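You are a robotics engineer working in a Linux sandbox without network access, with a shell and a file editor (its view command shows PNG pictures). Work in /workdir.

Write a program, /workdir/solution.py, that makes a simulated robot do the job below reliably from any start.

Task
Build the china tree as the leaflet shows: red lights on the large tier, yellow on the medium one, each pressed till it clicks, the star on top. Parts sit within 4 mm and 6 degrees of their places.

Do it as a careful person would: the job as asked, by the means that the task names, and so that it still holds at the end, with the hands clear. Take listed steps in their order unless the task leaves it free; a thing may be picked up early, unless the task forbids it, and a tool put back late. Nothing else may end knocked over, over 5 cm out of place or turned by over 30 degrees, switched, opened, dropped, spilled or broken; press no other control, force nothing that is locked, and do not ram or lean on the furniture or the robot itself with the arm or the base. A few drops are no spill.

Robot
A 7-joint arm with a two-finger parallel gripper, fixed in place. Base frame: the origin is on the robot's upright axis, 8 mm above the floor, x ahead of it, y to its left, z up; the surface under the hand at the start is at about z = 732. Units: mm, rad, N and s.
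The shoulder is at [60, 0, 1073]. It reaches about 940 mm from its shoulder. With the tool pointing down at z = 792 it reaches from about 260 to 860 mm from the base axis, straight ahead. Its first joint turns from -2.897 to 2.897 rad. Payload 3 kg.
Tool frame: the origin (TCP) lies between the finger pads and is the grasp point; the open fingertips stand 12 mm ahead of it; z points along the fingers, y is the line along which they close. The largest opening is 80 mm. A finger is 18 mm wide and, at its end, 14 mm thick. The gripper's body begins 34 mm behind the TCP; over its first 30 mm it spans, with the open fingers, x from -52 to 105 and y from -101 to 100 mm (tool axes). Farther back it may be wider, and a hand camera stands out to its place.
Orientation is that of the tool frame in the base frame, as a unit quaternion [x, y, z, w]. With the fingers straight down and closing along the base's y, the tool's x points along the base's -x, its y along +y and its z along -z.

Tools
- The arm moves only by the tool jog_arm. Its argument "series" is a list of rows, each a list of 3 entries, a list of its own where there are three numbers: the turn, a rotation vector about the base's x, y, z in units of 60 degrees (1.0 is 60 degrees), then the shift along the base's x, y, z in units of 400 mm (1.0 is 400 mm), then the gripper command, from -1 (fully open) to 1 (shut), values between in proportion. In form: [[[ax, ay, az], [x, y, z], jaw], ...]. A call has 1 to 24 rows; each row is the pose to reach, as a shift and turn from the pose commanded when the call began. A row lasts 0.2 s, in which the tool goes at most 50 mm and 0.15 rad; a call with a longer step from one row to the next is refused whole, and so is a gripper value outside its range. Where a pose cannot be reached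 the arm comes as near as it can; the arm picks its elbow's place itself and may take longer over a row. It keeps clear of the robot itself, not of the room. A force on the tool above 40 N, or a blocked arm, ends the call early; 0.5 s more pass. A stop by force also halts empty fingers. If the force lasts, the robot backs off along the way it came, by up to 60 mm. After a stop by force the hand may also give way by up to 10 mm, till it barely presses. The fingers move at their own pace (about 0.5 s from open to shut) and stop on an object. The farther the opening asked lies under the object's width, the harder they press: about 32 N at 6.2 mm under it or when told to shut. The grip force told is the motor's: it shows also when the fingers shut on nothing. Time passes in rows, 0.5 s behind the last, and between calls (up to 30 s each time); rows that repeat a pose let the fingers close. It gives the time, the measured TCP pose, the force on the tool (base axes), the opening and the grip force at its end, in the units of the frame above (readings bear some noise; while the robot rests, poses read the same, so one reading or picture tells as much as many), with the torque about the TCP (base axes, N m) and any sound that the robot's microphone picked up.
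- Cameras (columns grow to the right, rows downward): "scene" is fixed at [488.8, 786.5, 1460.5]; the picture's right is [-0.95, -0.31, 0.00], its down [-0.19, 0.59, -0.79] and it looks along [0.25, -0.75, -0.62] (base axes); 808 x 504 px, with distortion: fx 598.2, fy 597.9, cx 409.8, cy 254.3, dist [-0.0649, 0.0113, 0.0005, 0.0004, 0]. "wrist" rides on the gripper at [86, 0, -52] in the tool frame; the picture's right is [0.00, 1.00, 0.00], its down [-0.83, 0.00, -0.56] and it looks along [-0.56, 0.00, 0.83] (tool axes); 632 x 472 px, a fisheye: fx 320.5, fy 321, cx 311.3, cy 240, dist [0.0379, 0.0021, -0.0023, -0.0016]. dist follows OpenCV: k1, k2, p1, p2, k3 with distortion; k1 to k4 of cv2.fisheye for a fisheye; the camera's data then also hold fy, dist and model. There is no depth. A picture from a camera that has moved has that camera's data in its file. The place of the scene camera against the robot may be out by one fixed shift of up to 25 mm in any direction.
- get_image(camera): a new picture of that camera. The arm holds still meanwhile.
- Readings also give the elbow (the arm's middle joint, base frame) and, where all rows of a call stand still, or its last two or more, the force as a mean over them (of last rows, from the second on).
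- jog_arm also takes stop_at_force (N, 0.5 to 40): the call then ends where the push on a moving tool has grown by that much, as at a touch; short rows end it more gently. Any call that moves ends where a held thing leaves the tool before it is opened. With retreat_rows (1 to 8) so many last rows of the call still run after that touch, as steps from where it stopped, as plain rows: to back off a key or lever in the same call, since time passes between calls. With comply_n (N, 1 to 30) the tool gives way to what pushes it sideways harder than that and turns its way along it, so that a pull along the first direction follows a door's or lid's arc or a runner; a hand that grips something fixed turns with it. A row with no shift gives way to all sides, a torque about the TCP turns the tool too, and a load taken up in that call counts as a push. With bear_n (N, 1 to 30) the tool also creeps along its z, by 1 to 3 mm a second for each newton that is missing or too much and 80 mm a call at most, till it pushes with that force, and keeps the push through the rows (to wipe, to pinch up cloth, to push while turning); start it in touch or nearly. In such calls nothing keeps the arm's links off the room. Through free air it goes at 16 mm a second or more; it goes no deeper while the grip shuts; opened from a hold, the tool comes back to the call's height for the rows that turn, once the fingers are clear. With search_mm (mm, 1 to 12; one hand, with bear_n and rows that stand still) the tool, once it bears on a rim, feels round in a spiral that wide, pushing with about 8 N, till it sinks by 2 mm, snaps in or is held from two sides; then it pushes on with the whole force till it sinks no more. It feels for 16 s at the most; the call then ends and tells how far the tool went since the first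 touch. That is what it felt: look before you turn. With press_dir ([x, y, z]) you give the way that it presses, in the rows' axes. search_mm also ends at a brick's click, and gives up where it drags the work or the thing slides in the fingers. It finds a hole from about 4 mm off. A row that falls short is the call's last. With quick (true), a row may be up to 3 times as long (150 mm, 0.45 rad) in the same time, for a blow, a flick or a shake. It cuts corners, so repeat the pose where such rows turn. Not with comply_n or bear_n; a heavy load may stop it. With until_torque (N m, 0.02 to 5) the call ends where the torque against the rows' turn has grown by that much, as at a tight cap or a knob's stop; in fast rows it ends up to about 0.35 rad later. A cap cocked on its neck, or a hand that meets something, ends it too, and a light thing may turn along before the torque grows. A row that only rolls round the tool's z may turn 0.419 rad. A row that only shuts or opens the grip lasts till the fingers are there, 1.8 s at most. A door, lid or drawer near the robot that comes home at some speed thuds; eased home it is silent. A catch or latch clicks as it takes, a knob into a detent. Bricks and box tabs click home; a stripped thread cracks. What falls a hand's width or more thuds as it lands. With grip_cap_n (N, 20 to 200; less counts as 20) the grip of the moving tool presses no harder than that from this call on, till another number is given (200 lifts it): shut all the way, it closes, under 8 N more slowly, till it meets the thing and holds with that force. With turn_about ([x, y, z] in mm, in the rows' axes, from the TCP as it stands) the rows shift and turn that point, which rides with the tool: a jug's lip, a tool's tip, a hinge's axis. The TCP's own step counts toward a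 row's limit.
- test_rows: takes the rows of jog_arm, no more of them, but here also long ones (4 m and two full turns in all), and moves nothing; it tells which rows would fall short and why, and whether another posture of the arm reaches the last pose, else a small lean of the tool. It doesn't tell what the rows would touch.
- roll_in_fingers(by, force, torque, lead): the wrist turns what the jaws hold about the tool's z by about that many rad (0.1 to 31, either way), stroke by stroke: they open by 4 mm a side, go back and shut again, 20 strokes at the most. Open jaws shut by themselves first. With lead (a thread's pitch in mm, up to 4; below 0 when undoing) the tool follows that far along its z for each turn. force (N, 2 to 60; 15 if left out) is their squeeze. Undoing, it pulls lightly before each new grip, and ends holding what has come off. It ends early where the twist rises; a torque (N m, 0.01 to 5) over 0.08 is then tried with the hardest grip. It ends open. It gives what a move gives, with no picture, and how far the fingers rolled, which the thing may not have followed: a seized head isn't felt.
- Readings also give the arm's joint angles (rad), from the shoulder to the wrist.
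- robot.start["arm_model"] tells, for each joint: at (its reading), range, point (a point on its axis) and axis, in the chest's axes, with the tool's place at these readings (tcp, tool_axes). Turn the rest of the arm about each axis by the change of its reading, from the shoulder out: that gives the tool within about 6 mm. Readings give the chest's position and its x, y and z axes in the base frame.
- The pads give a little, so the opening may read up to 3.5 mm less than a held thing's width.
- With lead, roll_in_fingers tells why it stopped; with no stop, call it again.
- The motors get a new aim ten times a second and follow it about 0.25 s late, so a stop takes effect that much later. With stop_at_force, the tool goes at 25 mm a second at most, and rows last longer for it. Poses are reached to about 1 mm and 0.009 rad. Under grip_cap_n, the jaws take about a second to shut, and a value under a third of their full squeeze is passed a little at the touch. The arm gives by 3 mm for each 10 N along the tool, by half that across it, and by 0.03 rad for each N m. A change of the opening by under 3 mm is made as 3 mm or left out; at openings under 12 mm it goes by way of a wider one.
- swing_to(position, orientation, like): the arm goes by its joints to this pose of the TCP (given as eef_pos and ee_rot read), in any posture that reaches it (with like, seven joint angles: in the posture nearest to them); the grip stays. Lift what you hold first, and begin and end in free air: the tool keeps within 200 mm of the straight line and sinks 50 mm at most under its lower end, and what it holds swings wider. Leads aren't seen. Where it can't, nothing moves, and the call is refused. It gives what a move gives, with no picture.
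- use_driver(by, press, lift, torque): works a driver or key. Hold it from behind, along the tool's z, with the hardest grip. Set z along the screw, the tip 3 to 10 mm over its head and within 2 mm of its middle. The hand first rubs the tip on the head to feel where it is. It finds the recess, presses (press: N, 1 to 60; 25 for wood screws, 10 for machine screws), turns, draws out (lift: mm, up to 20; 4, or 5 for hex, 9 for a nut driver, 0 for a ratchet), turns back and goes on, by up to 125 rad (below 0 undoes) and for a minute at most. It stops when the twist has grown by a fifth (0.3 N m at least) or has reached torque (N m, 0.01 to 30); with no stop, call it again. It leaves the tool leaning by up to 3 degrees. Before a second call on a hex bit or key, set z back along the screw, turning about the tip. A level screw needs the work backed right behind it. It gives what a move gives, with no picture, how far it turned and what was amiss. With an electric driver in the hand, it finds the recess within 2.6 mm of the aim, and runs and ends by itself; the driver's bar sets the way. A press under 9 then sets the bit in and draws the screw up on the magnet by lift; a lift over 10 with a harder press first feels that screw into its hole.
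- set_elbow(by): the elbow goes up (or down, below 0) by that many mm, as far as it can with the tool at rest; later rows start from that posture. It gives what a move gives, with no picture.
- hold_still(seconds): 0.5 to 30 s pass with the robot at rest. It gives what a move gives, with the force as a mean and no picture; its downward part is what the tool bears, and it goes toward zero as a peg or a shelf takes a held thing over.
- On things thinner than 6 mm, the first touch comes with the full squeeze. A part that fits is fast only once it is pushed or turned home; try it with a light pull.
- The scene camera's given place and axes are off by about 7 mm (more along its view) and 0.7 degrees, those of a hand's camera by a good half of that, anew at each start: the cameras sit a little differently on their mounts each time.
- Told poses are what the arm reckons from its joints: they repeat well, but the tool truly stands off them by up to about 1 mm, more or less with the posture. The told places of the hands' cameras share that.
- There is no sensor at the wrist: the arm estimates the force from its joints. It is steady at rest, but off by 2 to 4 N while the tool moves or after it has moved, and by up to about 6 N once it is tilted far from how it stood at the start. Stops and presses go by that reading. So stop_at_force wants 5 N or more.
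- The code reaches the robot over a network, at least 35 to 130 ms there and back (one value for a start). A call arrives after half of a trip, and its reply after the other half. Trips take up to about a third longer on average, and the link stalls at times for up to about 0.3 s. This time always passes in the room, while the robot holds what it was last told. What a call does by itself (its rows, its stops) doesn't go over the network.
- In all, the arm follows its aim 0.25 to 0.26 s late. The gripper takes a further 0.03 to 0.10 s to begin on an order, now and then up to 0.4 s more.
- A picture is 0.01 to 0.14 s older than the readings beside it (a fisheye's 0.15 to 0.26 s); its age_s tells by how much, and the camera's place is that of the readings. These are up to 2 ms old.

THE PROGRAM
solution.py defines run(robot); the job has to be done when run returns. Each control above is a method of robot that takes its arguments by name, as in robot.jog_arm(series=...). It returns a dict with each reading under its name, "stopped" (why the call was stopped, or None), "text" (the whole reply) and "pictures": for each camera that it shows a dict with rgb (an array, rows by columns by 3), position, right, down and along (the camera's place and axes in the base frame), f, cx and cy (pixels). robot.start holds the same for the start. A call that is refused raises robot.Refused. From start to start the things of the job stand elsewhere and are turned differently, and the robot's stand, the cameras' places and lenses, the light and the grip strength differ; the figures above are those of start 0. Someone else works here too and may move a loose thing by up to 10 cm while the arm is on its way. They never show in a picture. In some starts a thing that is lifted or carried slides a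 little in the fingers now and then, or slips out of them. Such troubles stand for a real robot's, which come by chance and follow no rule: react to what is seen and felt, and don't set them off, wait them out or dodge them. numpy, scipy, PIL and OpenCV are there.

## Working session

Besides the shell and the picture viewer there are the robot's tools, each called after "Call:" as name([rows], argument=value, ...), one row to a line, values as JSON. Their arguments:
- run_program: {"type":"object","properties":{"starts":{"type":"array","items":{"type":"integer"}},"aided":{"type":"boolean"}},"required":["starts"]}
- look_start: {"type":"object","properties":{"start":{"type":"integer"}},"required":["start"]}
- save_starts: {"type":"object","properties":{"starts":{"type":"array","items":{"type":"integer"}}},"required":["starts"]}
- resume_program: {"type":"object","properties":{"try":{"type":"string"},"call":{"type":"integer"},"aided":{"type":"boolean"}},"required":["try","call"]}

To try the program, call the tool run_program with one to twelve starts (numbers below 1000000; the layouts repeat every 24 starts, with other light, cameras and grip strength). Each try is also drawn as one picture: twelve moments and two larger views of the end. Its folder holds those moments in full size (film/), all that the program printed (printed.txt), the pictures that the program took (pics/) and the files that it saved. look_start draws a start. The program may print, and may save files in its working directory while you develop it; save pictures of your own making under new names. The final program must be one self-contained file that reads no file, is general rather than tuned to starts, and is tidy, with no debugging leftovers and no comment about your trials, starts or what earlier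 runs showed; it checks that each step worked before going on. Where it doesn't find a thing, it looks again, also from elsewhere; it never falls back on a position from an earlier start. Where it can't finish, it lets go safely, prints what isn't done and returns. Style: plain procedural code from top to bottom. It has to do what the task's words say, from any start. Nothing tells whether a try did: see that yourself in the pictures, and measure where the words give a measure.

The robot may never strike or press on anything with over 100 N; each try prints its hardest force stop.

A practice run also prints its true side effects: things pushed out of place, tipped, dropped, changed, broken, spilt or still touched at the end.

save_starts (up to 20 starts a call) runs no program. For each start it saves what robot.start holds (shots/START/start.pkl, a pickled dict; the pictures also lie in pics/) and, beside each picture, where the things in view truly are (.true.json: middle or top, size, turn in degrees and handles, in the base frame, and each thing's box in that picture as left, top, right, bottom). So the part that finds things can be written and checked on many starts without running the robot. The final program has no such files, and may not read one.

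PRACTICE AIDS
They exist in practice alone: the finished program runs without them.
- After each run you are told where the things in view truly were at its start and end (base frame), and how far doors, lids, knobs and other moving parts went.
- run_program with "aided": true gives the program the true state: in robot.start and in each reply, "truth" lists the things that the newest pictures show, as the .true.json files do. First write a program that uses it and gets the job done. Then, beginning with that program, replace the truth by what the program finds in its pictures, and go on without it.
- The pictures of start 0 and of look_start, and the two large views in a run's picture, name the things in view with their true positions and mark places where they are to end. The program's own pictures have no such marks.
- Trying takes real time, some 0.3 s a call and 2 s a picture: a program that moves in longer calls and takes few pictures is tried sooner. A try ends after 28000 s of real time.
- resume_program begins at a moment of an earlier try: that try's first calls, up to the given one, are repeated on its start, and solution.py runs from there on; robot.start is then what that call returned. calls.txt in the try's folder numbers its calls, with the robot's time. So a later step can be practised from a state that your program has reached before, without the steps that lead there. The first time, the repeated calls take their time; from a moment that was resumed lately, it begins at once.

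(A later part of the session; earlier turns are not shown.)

Call:
run_program(starts=[2000,2001,2002,2003,2004,2005,2006,2007,2008,2009,2010,2011])

```text
start 2000: the program ran to its end; ended at 853 s after 568 calls; force stops 0; side effects: none; picture: runs/059_start2000/film.png
truly, at the start (base frame, mm): china tree plinth middle [482.0, 673.0, 778.0], turned 37.0 degrees; large tree tier middle [179.0, 794.0, 773.0], turned 143.0 degrees; medium tree tier middle [625.0, 558.0, 771.0], turned -38.0 degrees; small tree tier middle [777.0, 473.0, 776.0], turned 129.0 degrees; tree star middle [615.0, 374.0, 775.0], turned -38.0 degrees; red tree light middle [330.0, 632.0, 740.0], turned 106.0 degrees; red tree light middle [300.0, 471.0, 740.0], turned 174.0 degrees; red tree light middle [237.0, 557.0, 740.0], turned 25.0 degrees; red tree light middle [353.0, 548.0, 740.0], turned 144.0 degrees; yellow tree light middle [385.0, 491.0, 740.0], turned 19.0 degrees; yellow tree light middle [425.0, 242.0, 740.0], turned -61.0 degrees; yellow tree light middle [529.0, 317.0, 740.0], turned 137.0 degrees; yellow tree light middle [354.0, 400.0, 740.0], turned -100.0 degrees; drilled teak block middle [551.0, 424.0, 744.0], turned -38.0 degrees
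truly, at the end (base frame, mm): large tree tier middle [460.0, 637.0, 807.0], turned -122.0 degrees; medium tree tier middle [460.0, 638.0, 863.0], turned -122.0 degrees; small tree tier middle [459.0, 638.0, 922.0], turned 149.0 degrees; tree star middle [459.0, 638.0, 985.0], turned -31.0 degrees; red tree light middle [440.0, 724.0, 801.0], turned 148.0 degrees; red tree light middle [547.0, 657.0, 801.0], turned 44.0 degrees; red tree light middle [480.0, 551.0, 801.0], turned -130.0 degrees; red tree light middle [374.0, 617.0, 801.0], turned 148.0 degrees; yellow tree light middle [428.0, 585.0, 859.0], turned -48.0 degrees; yellow tree light middle [407.0, 671.0, 859.0], turned 118.0 degrees; yellow tree light middle [513.0, 606.0, 859.0], turned -77.0 degrees; yellow tree light middle [493.0, 691.0, 860.0], turned 14.0 degrees
The tree is built.

start 2001: the program ran to its end; ended at 924 s after 624 calls; force stops 1, the hardest at 40 N; side effects: none; picture: runs/059_start2001/film.png
truly, at the start (base frame, mm): china tree plinth middle [415.0, 604.0, 789.0], turned -48.0 degrees; large tree tier middle [200.0, 764.0, 785.0], turned -43.0 degrees; medium tree tier middle [633.0, 448.0, 783.0], turned -45.0 degrees; small tree tier middle [388.0, 248.0, 788.0], turned -76.0 degrees; tree star middle [564.0, 256.0, 786.0], turned -50.0 degrees; red tree light middle [748.0, 269.0, 752.0], turned 92.0 degrees; red tree light middle [618.0, 271.0, 752.0], turned 47.0 degrees; red tree light middle [687.0, 321.0, 752.0], turned 137.0 degrees; red tree light middle [369.0, 469.0, 752.0], turned 89.0 degrees; yellow tree light middle [515.0, 144.0, 752.0], turned 52.0 degrees; yellow tree light middle [581.0, 622.0, 752.0], turned 165.0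 degrees; yellow tree light middle [661.0, 202.0, 752.0], turned -112.0 degrees; yellow tree light middle [409.0, 414.0, 752.0], turned 61.0 degrees
truly, at the end (base frame, mm): china tree plinth middle [415.0, 604.0, 789.0], turned -48.0 degrees; large tree tier middle [414.0, 604.0, 819.0], turned -31.0 degrees; medium tree tier middle [414.0, 605.0, 875.0], turned -31.0 degrees; small tree tier middle [414.0, 605.0, 934.0], turned -76.0 degrees; tree star middle [414.0, 605.0, 996.0], turned -30.0 degrees; red tree light middle [392.0, 690.0, 813.0], turned 37.0 degrees; red tree light middle [328.0, 581.0, 813.0], turned -120.0 degrees; red tree light middle [500.0, 626.0, 813.0], turned -29.0 degrees; red tree light middle [436.0, 517.0, 813.0], turned -151.0 degrees; yellow tree light middle [467.0, 573.0, 871.0], turned 15.0 degrees; yellow tree light middle [382.0, 551.0, 871.0], turned -110.0 degrees; yellow tree light middle [360.0, 636.0, 871.0], turned 116.0 degrees; yellow tree light middle [445.0, 658.0, 871.0], turned 104.0 degrees; china tree leaflet middle [559.0, 904.0, 878.0], turned -49.0 degrees
the medium tier with the yellow lights: the hand was held up (stopped in row 4: the force on the tool passed its limit at 40 N (the readings are from after the stop); the commanded pose is now the measured one)
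The tree is built.

start 2002: the program ran to its end; ended at 874 s after 579 calls; force stops 0; side effects: none; picture: runs/059_start2002/film.png
truly, at the start (base frame, mm): china tree plinth middle [358.0, 638.0, 785.0], turned -42.0 degrees; large tree tier middle [136.0, 798.0, 781.0], turned 137.0 degrees; medium tree tier middle [541.0, 577.0, 779.0], turned -41.0 degrees; small tree tier middle [527.0, 253.0, 784.0], turned 42.0 degrees; tree star middle [495.0, 371.0, 782.0], turned -43.0 degrees; red tree light middle [678.0, 492.0, 748.0], turned 45.0 degrees; red tree light middle [243.0, 682.0, 748.0], turned 176.0 degrees; red tree light middle [707.0, 421.0, 748.0], turned -112.0 degrees; red tree light middle [190.0, 577.0, 748.0], turned 12.0 degrees; yellow tree light middle [608.0, 400.0, 748.0], turned -144.0 degrees; yellow tree light middle [410.0, 750.0, 748.0], turned 136.0 degrees; yellow tree light middle [268.0, 501.0, 748.0], turned 119.0 degrees; yellow tree light middle [245.0, 405.0, 748.0], turned 94.0 degrees; drilled teak block middle [435.0, 427.0, 752.0], turned -43.0 degrees
truly, at the end (base frame, mm): china tree plinth middle [358.0, 638.0, 785.0], turned -42.0 degrees; large tree tier middle [358.0, 638.0, 815.0], turned 65.0 degrees; medium tree tier middle [358.0, 638.0, 871.0], turned -25.0 degrees; small tree tier middle [359.0, 639.0, 930.0], turned 67.0 degrees; tree star middle [359.0, 639.0, 992.0], turned -25.0 degrees; red tree light middle [389.0, 554.0, 809.0], turned -116.0 degrees; red tree light middle [328.0, 722.0, 809.0], turned 80.0 degrees; red tree light middle [442.0, 668.0, 809.0], turned 18.0 degrees; red tree light middle [275.0, 608.0, 809.0], turned -85.0 degrees; yellow tree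 light middle [414.0, 612.0, 867.0], turned 21.0 degrees; yellow tree light middle [332.0, 582.0, 867.0], turned -41.0 degrees; yellow tree light middle [385.0, 694.0, 867.0], turned 108.0 degrees; yellow tree light middle [302.0, 665.0, 867.0], turned 125.0 degrees; drilled teak block middle [435.0, 427.0, 752.0], turned -43.0 degrees
The tree is built.

start 2003: the program ran to its end; ended at 966 s after 625 calls; force stops 2, the hardest at 40 N; side effects: none; picture: runs/059_start2003/film.png
truly, at the start (base frame, mm): china tree plinth middle [600.0, -309.0, 783.0], turned -139.0 degrees; large tree tier middle [814.0, -87.0, 778.0], turned -95.0 degrees; medium tree tier middle [581.0, -563.0, 776.0], turned -138.0 degrees; small tree tier middle [353.0, -594.0, 781.0], turned 30.0 degrees; tree star middle [289.0, -431.0, 780.0], turned -133.0 degrees; red tree light middle [458.0, -407.0, 746.0], turned -96.0 degrees; red tree light middle [667.0, -404.0, 746.0], turned 75.0 degrees; red tree light middle [502.0, -157.0, 746.0], turned 117.0 degrees; red tree light middle [559.0, -198.0, 746.0], turned 66.0 degrees; yellow tree light middle [547.0, -131.0, 746.0], turned -144.0 degrees; yellow tree light middle [736.0, -445.0, 746.0], turned -74.0 degrees; yellow tree light middle [741.0, -380.0, 746.0], turned -62.0 degrees; yellow tree light middle [478.0, -688.0, 746.0], turned 32.0 degrees; drilled teak block middle [346.0, -371.0, 749.0], turned -133.0 degrees
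truly, at the end (base frame, mm): china tree plinth middle [600.0, -309.0, 783.0], turned -139.0 degrees; large tree tier middle [599.0, -310.0, 812.0], turned -29.0 degrees; medium tree tier middle [599.0, -310.0, 868.0], turned -119.0 degrees; small tree tier middle [600.0, -309.0, 927.0], turned 61.0 degrees; tree star middle [600.0, -309.0, 990.0], turned -119.0 degrees; red tree light middle [685.0, -285.0, 806.0], turned -31.0 degrees; red tree light middle [624.0, -395.0, 807.0], turned -117.0 degrees; red tree light middle [514.0, -334.0, 807.0], turned -89.0 degrees; red tree light middle [575.0, -224.0, 806.0], turned 68.0 degrees; yellow tree light middle [569.0, -364.0, 865.0], turned -163.0 degrees; yellow tree light middle [545.0, -279.0, 865.0], turned -136.0 degrees; yellow tree light middle [630.0, -255.0, 865.0], turned -22.0 degrees; yellow tree light middle [654.0, -340.0, 865.0], turned -73.0 degrees
The tree is built.

start 2004: the program ran to its end; ended at 955 s after 658 calls; force stops 1, the hardest at 40 N; side effects: none; picture: runs/059_start2004/film.png
truly, at the start (base frame, mm): china tree plinth middle [693.0, 271.0, 789.0], turned -92.0 degrees; large tree tier middle [719.0, 592.0, 784.0], turned 122.0 degrees; medium tree tier middle [755.0, 88.0, 782.0], turned -98.0 degrees; small tree tier middle [829.0, -88.0, 787.0], turned 96.0 degrees; tree star middle [584.0, -22.0, 786.0], turned -92.0 degrees; red tree light middle [540.0, 12.0, 751.0], turned 172.0 degrees; red tree light middle [350.0, 123.0, 752.0], turned 177.0 degrees; red tree light middle [652.0, -106.0, 752.0], turned 88.0 degrees; red tree light middle [647.0, 72.0, 752.0], turned 79.0 degrees; yellow tree light middle [751.0, 385.0, 752.0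], turned 24.0 degrees; yellow tree light middle [691.0, 402.0, 752.0], turned 98.0 degrees; yellow tree light middle [503.0, 168.0, 752.0], turned -12.0 degrees; yellow tree light middle [585.0, 331.0, 752.0], turned -119.0 degrees
truly, at the end (base frame, mm): china tree plinth middle [693.0, 271.0, 789.0], turned -92.0 degrees; large tree tier middle [694.0, 271.0, 818.0], turned 23.0 degrees; medium tree tier middle [694.0, 271.0, 874.0], turned -67.0 degrees; small tree tier middle [695.0, 271.0, 933.0], turned 113.0 degrees; tree star middle [696.0, 271.0, 996.0], turned -67.0 degrees; red tree light middle [776.0, 237.0, 813.0], turned -7.0 degrees; red tree light middle [660.0, 189.0, 813.0], turned -128.0 degrees; red tree light middle [727.0, 353.0, 813.0], turned 1.0 degrees; red tree light middle [611.0, 305.0, 812.0], turned 172.0 degrees; yellow tree light middle [670.0, 329.0, 871.0], turned 29.0 degrees; yellow tree light middle [752.0, 296.0, 871.0], turned 68.0 degrees; yellow tree light middle [718.0, 214.0, 871.0], turned -113.0 degrees; yellow tree light middle [637.0, 248.0, 871.0], turned -83.0 degrees
the medium tier with the yellow lights: the hand was held up (stopped in row 3: the force on the tool passed its limit at 40 N (the readings are from after the stop); the commanded pose is now the measured one)
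The tree is built.

start 2005: the program ran to its end; ended at 894 s after 611 calls; force stops 1, the hardest at 40 N; side effects: none; picture: runs/059_start2005/film.png
truly, at the start (base frame, mm): china tree plinth middle [352.0, 634.0, 792.0], turned -44.0 degrees; large tree tier middle [43.0, 704.0, 788.0], turned -128.0 degrees; medium tree tier middle [598.0, 575.0, 786.0], turned -149.0 degrees; small tree tier middle [727.0, 439.0, 791.0], turned -13.0 degrees; tree star middle [503.0, 346.0, 789.0], turned -41.0 degrees; red tree light middle [656.0, 318.0, 755.0], turned -161.0 degrees; red tree light middle [316.0, 495.0, 755.0], turned -173.0 degrees; red tree light middle [202.0, 563.0, 755.0], turned -90.0 degrees; red tree light middle [401.0, 747.0, 755.0], turned 47.0 degrees; yellow tree light middle [263.0, 775.0, 755.0], turned -70.0 degrees; yellow tree light middle [494.0, 664.0, 755.0], turned 130.0 degrees; yellow tree light middle [238.0, 492.0, 755.0], turned -143.0 degrees; yellow tree light middle [293.0, 543.0, 755.0], turned -47.0 degrees; drilled teak block middle [441.0, 400.0, 759.0], turned -41.0 degrees
truly, at the end (base frame, mm): china tree plinth middle [352.0, 634.0, 792.0], turned -44.0 degrees; large tree tier middle [352.0, 634.0, 822.0], turned 155.0 degrees; medium tree tier middle [352.0, 634.0, 878.0], turned -115.0 degrees; small tree tier middle [354.0, 634.0, 937.0], turned 20.0 degrees; tree star middle [354.0, 634.0, 999.0], turned -25.0 degrees; red tree light middle [436.0, 664.0, 816.0], turned -79.0 degrees; red tree light middle [382.0, 550.0, 816.0], turned -99.0 degrees; red tree light middle [269.0, 604.0, 816.0], turned -175.0 degrees; red tree light middle [322.0, 717.0, 816.0],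 turned 117.0 degrees; yellow tree light middle [296.0, 660.0, 874.0], turned 162.0 degrees; yellow tree light middle [379.0, 690.0, 874.0], turned -35.0 degrees; yellow tree light middle [326.0, 577.0, 874.0], turned -86.0 degrees; yellow tree light middle [408.0, 607.0, 874.0], turned -70.0 degrees
The tree is built.

start 2006: the program ran to its end; ended at 912 s after 607 calls; force stops 1, the hardest at 40 N; side effects: none; picture: runs/059_start2006/film.png
truly, at the start (base frame, mm): china tree plinth middle [486.0, 194.0, 789.0], turned 101.0 degrees; large tree tier middle [583.0, 489.0, 784.0], turned -52.0 degrees; medium tree tier middle [747.0, -46.0, 782.0], turned -87.0 degrees; small tree tier middle [627.0, -317.0, 787.0], turned -8.0 degrees; tree star middle [557.0, -164.0, 785.0], turned -87.0 degrees; red tree light middle [502.0, 55.0, 751.0], turned -12.0 degrees; red tree light middle [708.0, 158.0, 751.0], turned 57.0 degrees; red tree light middle [707.0, -194.0, 751.0], turned -104.0 degrees; red tree light middle [706.0, 96.0, 751.0], turned -34.0 degrees; yellow tree light middle [800.0, 110.0, 751.0], turned -84.0 degrees; yellow tree light middle [617.0, -70.0, 751.0], turned 48.0 degrees; yellow tree light middle [630.0, 73.0, 751.0], turned 140.0 degrees; yellow tree light middle [625.0, 21.0, 751.0], turned -122.0 degrees; drilled teak block middle [552.0, -82.0, 755.0], turned -87.0 degrees
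truly, at the end (base frame, mm): china tree plinth middle [486.0, 194.0, 789.0], turned 101.0 degrees; large tree tier middle [486.0, 194.0, 818.0], turned -66.0 degrees; medium tree tier middle [486.0, 193.0, 874.0], turned -66.0 degrees; small tree tier middle [487.0, 192.0, 933.0], turned 24.0 degrees; tree star middle [487.0, 192.0, 996.0], turned -66.0 degrees; red tree light middle [569.0, 162.0, 812.0], turned -65.0 degrees; red tree light middle [403.0, 225.0, 812.0], turned 83.0 degrees; red tree light middle [518.0, 277.0, 812.0], turned 100.0 degrees; red tree light middle [455.0, 110.0, 812.0], turned -124.0 degrees; yellow tree light middle [460.0, 249.0, 870.0], turned 77.0 degrees; yellow tree light middle [542.0, 218.0, 870.0], turned 68.0 degrees; yellow tree light middle [429.0, 167.0, 870.0], turned -82.0 degrees; yellow tree light middle [511.0, 136.0, 870.0], turned -103.0 degrees
The tree is built.

start 2007: the program ran to its end; ended at 838 s after 594 calls; force stops 1, the hardest at 40 N; side effects: none; picture: runs/059_start2007/film.png
truly, at the start (base frame, mm): china tree plinth middle [607.0, 373.0, 777.0], turned -84.0 degrees; large tree tier middle [576.0, 634.0, 772.0], turned -135.0 degrees; medium tree tier middle [871.0, 262.0, 770.0], turned 159.0 degrees; small tree tier middle [837.0, 69.0, 775.0], turned -53.0 degrees; tree star middle [563.0, 73.0, 773.0], turned -86.0 degrees; red tree light middle [436.0, 73.0, 739.0], turned 3.0 degrees; red tree light middle [579.0, 127.0, 761.0], turned -101.0 degrees; red tree light middle [466.0, 403.0, 739.0], turned 76.0 degrees; red tree light middle [714.0, 128.0, 739.0], turned -170.0 degrees; yellow tree light middle [729.0, 413.0, 739.0], turned 167.0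 degrees; yellow tree light middle [496.0, 301.0, 739.0], turned -165.0 degrees; yellow tree light middle [425.0, 371.0, 739.0], turned -82.0 degrees; yellow tree light middle [567.0, -2.0, 739.0], turned 67.0 degrees; drilled teak block middle [557.0, 155.0, 743.0], turned -86.0 degrees
truly, at the end (base frame, mm): large tree tier middle [607.0, 374.0, 806.0], turned 124.0 degrees; medium tree tier middle [607.0, 374.0, 862.0], turned 34.0 degrees; small tree tier middle [608.0, 374.0, 921.0], turned -10.0 degrees; tree star middle [608.0, 375.0, 984.0], turned -55.0 degrees; red tree light middle [590.0, 287.0, 800.0], turned -145.0 degrees; red tree light middle [695.0, 357.0, 800.0], turned -178.0 degrees; red tree light middle [520.0, 390.0, 800.0], turned -115.0 degrees; red tree light middle [624.0, 461.0, 800.0], turned 86.0 degrees; yellow tree light middle [572.0, 425.0, 858.0], turned 40.0 degrees; yellow tree light middle [556.0, 339.0, 858.0], turned -73.0 degrees; yellow tree light middle [658.0, 409.0, 858.0], turned 18.0 degrees; yellow tree light middle [642.0, 323.0, 858.0], turned -99.0 degrees; drilled teak block middle [557.0, 155.0, 743.0], turned -86.0 degrees
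The tree is built.

start 2008: the program ran to its end; ended at 864 s after 598 calls; force stops 1, the hardest at 40 N; side effects: none; picture: runs/059_start2008/film.png
truly, at the start (base frame, mm): china tree plinth middle [586.0, 120.0, 787.0], turned 87.0 degrees; large tree tier middle [622.0, 341.0, 782.0], turned 176.0 degrees; medium tree tier middle [713.0, -109.0, 780.0], turned 86.0 degrees; small tree tier middle [701.0, -271.0, 785.0], turned -104.0 degrees; tree star middle [566.0, -223.0, 784.0], turned -96.0 degrees; red tree light middle [371.0, -100.0, 749.0], turned 52.0 degrees; red tree light middle [719.0, 155.0, 749.0], turned -87.0 degrees; red tree light middle [616.0, -12.0, 749.0], turned 56.0 degrees; red tree light middle [861.0, -52.0, 749.0], turned -81.0 degrees; yellow tree light middle [486.0, -200.0, 749.0], turned -139.0 degrees; yellow tree light middle [660.0, -358.0, 749.0], turned 36.0 degrees; yellow tree light middle [530.0, 14.0, 749.0], turned -120.0 degrees; yellow tree light middle [941.0, -50.0, 749.0], turned -125.0 degrees; drilled teak block middle [574.0, -141.0, 753.0], turned -96.0 degrees
truly, at the end (base frame, mm): china tree plinth middle [586.0, 120.0, 787.0], turned 87.0 degrees; large tree tier middle [587.0, 120.0, 816.0], turned -167.0 degrees; medium tree tier middle [587.0, 120.0, 872.0], turned 103.0 degrees; small tree tier middle [587.0, 121.0, 931.0], turned -78.0 degrees; tree star middle [588.0, 120.0, 994.0], turned -77.0 degrees; red tree light middle [511.0, 168.0, 810.0], turned 109.0 degrees; red tree light middle [662.0, 73.0, 810.0], turned -62.0 degrees; red tree light middle [539.0, 45.0, 810.0], turned 42.0 degrees; red tree light middle [634.0, 195.0, 810.0], turned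 -18.0 degrees; yellow tree light middle [526.0, 107.0, 868.0], turned -137.0 degrees; yellow tree light middle [647.0, 134.0, 868.0], turned 57.0 degrees; yellow tree light middle [573.0, 181.0, 868.0], turned 20.0 degrees; yellow tree light middle [600.0, 60.0, 868.0], turned -92.0 degrees
The tree is built.

start 2009: the program ran to its end; ended at 902 s after 621 calls; force stops 0; side effects: none; picture: runs/059_start2009/film.png
truly, at the start (base frame, mm): china tree plinth middle [608.0, 326.0, 789.0], turned -96.0 degrees; large tree tier middle [573.0, 577.0, 784.0], turned -160.0 degrees; medium tree tier middle [783.0, 59.0, 782.0], turned 43.0 degrees; small tree tier middle [610.0, -168.0, 787.0], turned 1.0 degrees; tree star middle [601.0, -7.0, 786.0], turned -87.0 degrees; red tree light middle [813.0, -92.0, 751.0], turned 106.0 degrees; red tree light middle [491.0, 313.0, 751.0], turned 110.0 degrees; red tree light middle [406.0, 151.0, 751.0], turned -49.0 degrees; red tree light middle [518.0, 18.0, 751.0], turned 110.0 degrees; yellow tree light middle [410.0, 19.0, 751.0], turned 141.0 degrees; yellow tree light middle [775.0, 323.0, 751.0], turned 135.0 degrees; yellow tree light middle [389.0, 311.0, 751.0], turned 106.0 degrees; yellow tree light middle [469.0, 17.0, 751.0], turned -6.0 degrees; drilled teak block middle [597.0, 75.0, 755.0], turned -87.0 degrees
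truly, at the end (base frame, mm): large tree tier middle [664.0, 399.0, 818.0], turned -146.0 degrees; medium tree tier middle [664.0, 399.0, 874.0], turned 34.0 degrees; small tree tier middle [665.0, 399.0, 933.0], turned 35.0 degrees; tree star middle [665.0, 399.0, 996.0], turned -56.0 degrees; red tree light middle [752.0, 381.0, 812.0], turned 33.0 degrees; red tree light middle [647.0, 312.0, 812.0], turned -54.0 degrees; red tree light middle [577.0, 417.0, 812.0], turned 130.0 degrees; red tree light middle [682.0, 486.0, 812.0], turned 3.0 degrees; yellow tree light middle [612.0, 365.0, 870.0], turned -118.0 degrees; yellow tree light middle [630.0, 451.0, 870.0], turned 95.0 degrees; yellow tree light middle [699.0, 347.0, 870.0], turned -11.0 degrees; yellow tree light middle [716.0, 433.0, 870.0], turned 78.0 degrees; china tree leaflet middle [815.0, 661.0, 878.0], turned -83.0 degrees
the large tier with the red lights: the red part slipped out of the fingers
the large tier with the red lights: no room or reach to press a light
The tree is built.

start 2010: the program ran to its end; ended at 989 s after 678 calls; force stops 3, the hardest at 53 N; side effects: none; picture: runs/059_start2010/film.png
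truly, at the start (base frame, mm): china tree plinth middle [437.0, 232.0, 792.0], turned 16.0 degrees; large tree tier middle [513.0, 529.0, 787.0], turned 77.0 degrees; medium tree tier middle [741.0, 61.0, 785.0], turned 148.0 degrees; small tree tier middle [673.0, -180.0, 790.0], turned -96.0 degrees; tree star middle [542.0, -110.0, 788.0], turned -86.0 degrees; red tree light middle [493.0, -124.0, 754.0], turned 76.0 degrees; red tree light middle [595.0, 174.0, 754.0], turned 122.0 degrees; red tree light middle [472.0, 20.0, 754.0], turned -109.0 degrees; red tree light middle [335.0, 81.0, 754.0], turned 45.0 degrees; yellow tree light middle [620.0, 324.0, 754.0], turned 145.0 degrees; yellow tree light middle [413.0, -12.0, 754.0], turned 158.0 degrees; yellow tree light middle [400.0, 100.0, 754.0], turned 82.0 degrees; yellow tree light middle [591.0, 4.0, 754.0], turned -113.0 degrees
truly, at the end (base frame, mm): large tree tier middle [438.0, 233.0, 821.0], turned 122.0 degrees; medium tree tier middle [438.0, 233.0, 877.0], turned -148.0 degrees; small tree tier middle [437.0, 234.0, 936.0], turned -58.0 degrees; tree star middle [437.0, 234.0, 999.0], turned -58.0 degrees; red tree light middle [524.0, 212.0, 815.0], turned 33.0 degrees; red tree light middle [351.0, 253.0, 815.0], turned 130.0 degrees; red tree light middle [458.0, 319.0, 815.0], turned 61.0 degrees; red tree light middle [417.0, 146.0, 815.0], turned -29.0 degrees; yellow tree light middle [385.0, 200.0, 873.0], turned -35.0 degrees; yellow tree light middle [490.0, 266.0, 873.0], turned -60.0 degrees; yellow tree light middle [405.0, 286.0, 873.0], turned 121.0 degrees; yellow tree light middle [470.0, 180.0, 874.0], turned -94.0 degrees
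the large tier with the red lights: the hand was held up (None)
the large tier with the red lights: the hand was held up (None)
the large tier with the red lights: the hand was held up (None)
the large tier with the red lights: the hand was held up (None)
the large tier with the red lights: the hand was held up (stopped in row 2: the force on the tool passed its limit at 53 N (the readings are from after the stop); the commanded pose is now the measured one)
the large tier with the red lights: the hand was held up (stopped in row 2: the force on the tool passed its limit at 53 N (the readings are from after the stop); the commanded pose is now the measured one)
the large tier with the red lights: the yellow part slipped out of the fingers
The tree is built.

start 2011: the program ran to its end; ended at 948 s after 627 calls; force stops 0; side effects: none; picture: runs/059_start2011/film.png
truly, at the start (base frame, mm): china tree plinth middle [724.0, 182.0, 790.0], turned -99.0 degrees; large tree tier middle [642.0, 442.0, 785.0], turned 28.0 degrees; medium tree tier middle [818.0, -18.0, 783.0], turned 68.0 degrees; small tree tier middle [817.0, -255.0, 788.0], turned -128.0 degrees; tree star middle [570.0, -183.0, 787.0], turned -86.0 degrees; red tree light middle [468.0, 287.0, 752.0], turned -102.0 degrees; red tree light middle [657.0, 19.0, 752.0], turned 28.0 degrees; red tree light middle [422.0, 121.0, 752.0], turned 78.0 degrees; red tree light middle [613.0, -245.0, 752.0], turned 136.0 degrees; yellow tree light middle [615.0, 74.0, 752.0], turned 93.0 degrees; yellow tree light middle [500.0, 84.0, 752.0], turned -17.0 degrees; yellow tree light middle [603.0, 166.0, 752.0], turned 45.0 degrees; yellow tree light middle [481.0, -143.0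, 752.0], turned -39.0 degrees; drilled teak block middle [565.0, -101.0, 756.0], turned -86.0 degrees
truly, at the end (base frame, mm): large tree tier middle [724.0, 182.0, 819.0], turned 15.0 degrees; medium tree tier middle [723.0, 182.0, 875.0], turned 105.0 degrees; small tree tier middle [723.0, 181.0, 934.0], turned -75.0 degrees; tree star middle [723.0, 181.0, 997.0], turned -76.0 degrees; red tree light middle [679.0, 105.0, 813.0], turned -68.0 degrees; red tree light middle [769.0, 258.0, 813.0], turned 65.0 degrees; red tree light middle [647.0, 227.0, 813.0], turned 112.0 degrees; red tree light middle [800.0, 137.0, 813.0], turned -77.0 degrees; yellow tree light middle [708.0, 242.0, 871.0], turned 21.0 degrees; yellow tree light middle [739.0, 122.0, 871.0], turned -119.0 degrees; yellow tree light middle [663.0, 167.0, 871.0], turned -91.0 degrees; yellow tree light middle [784.0, 198.0, 871.0], turned -30.0 degrees; china tree leaflet middle [930.0, 419.0, 879.0], turned -85.0 degrees
the large tier with the red lights: the red part slipped out of the fingers
The tree is built.
```

```bash
cd /workdir && ls runs | tail -15 && cat runs/059_start2010/printed.txt | head -60 && wc -l runs/059_start2010/calls.txt
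```

```text
058_start78
058_start79
058_start81
059_start2000
059_start2001
059_start2002
059_start2003
059_start2004
059_start2005
059_start2006
059_start2007
059_start2008
059_start2009
059_start2010
059_start2011
the large tier with the red lights: the hand was held up (None)
the large tier with the red lights: the hand was held up (None)
the large tier with the red lights: the hand was held up (None)
the large tier with the red lights: the hand was held up (None)
the large tier with the red lights: the hand was held up (stopped in row 2: the force on the tool passed its limit at 53 N (the readings are from after the stop); the commanded pose is now the measured one)
the large tier with the red lights: the hand was held up (stopped in row 2: the force on the tool passed its limit at 53 N (the readings are from after the stop); the commanded pose is now the measured one)
the large tier with the red lights: the yellow part slipped out of the fingers
The tree is built.
677 runs/059_start2010/calls.txt
```

View /workdir/runs/059_start2010/film.png

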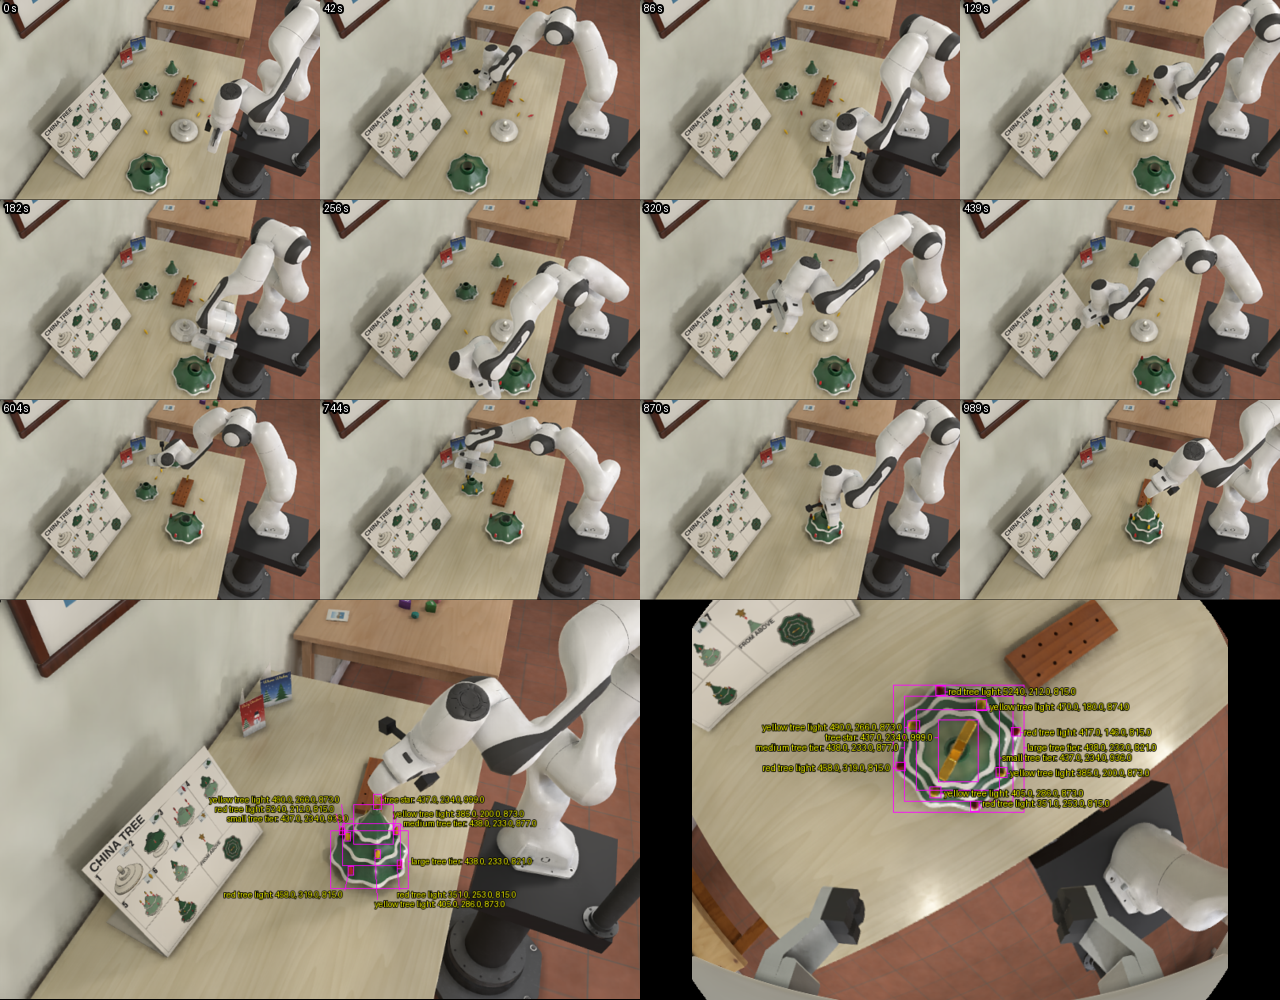

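```bash
cd /workdir && head -5 runs/059_start2010/calls.txt | cut -c1-300; ls runs/059_start2010 runs/059_start2010/film; grep -n -i "stop\|short\|block" runs/059_start2010/calls.txt | cut -c1-260 | head -60
```

```text
1 6.5 s swing_to
2 7.6 s hold_still
3 7.7 s get_image
4 9.4 s swing_to
5 10.5 s hold_still
runs/059_start2010:
calls.txt
film
film.png
pics
printed.txt
solution.py

runs/059_start2010/film:
00_0s.png
01_42s.png
02_86s.png
03_129s.png
04_182s.png
05_256s.png
06_320s.png
07_439s.png
08_604s.png
09_744s.png
10_870s.png
11_989s.png
```

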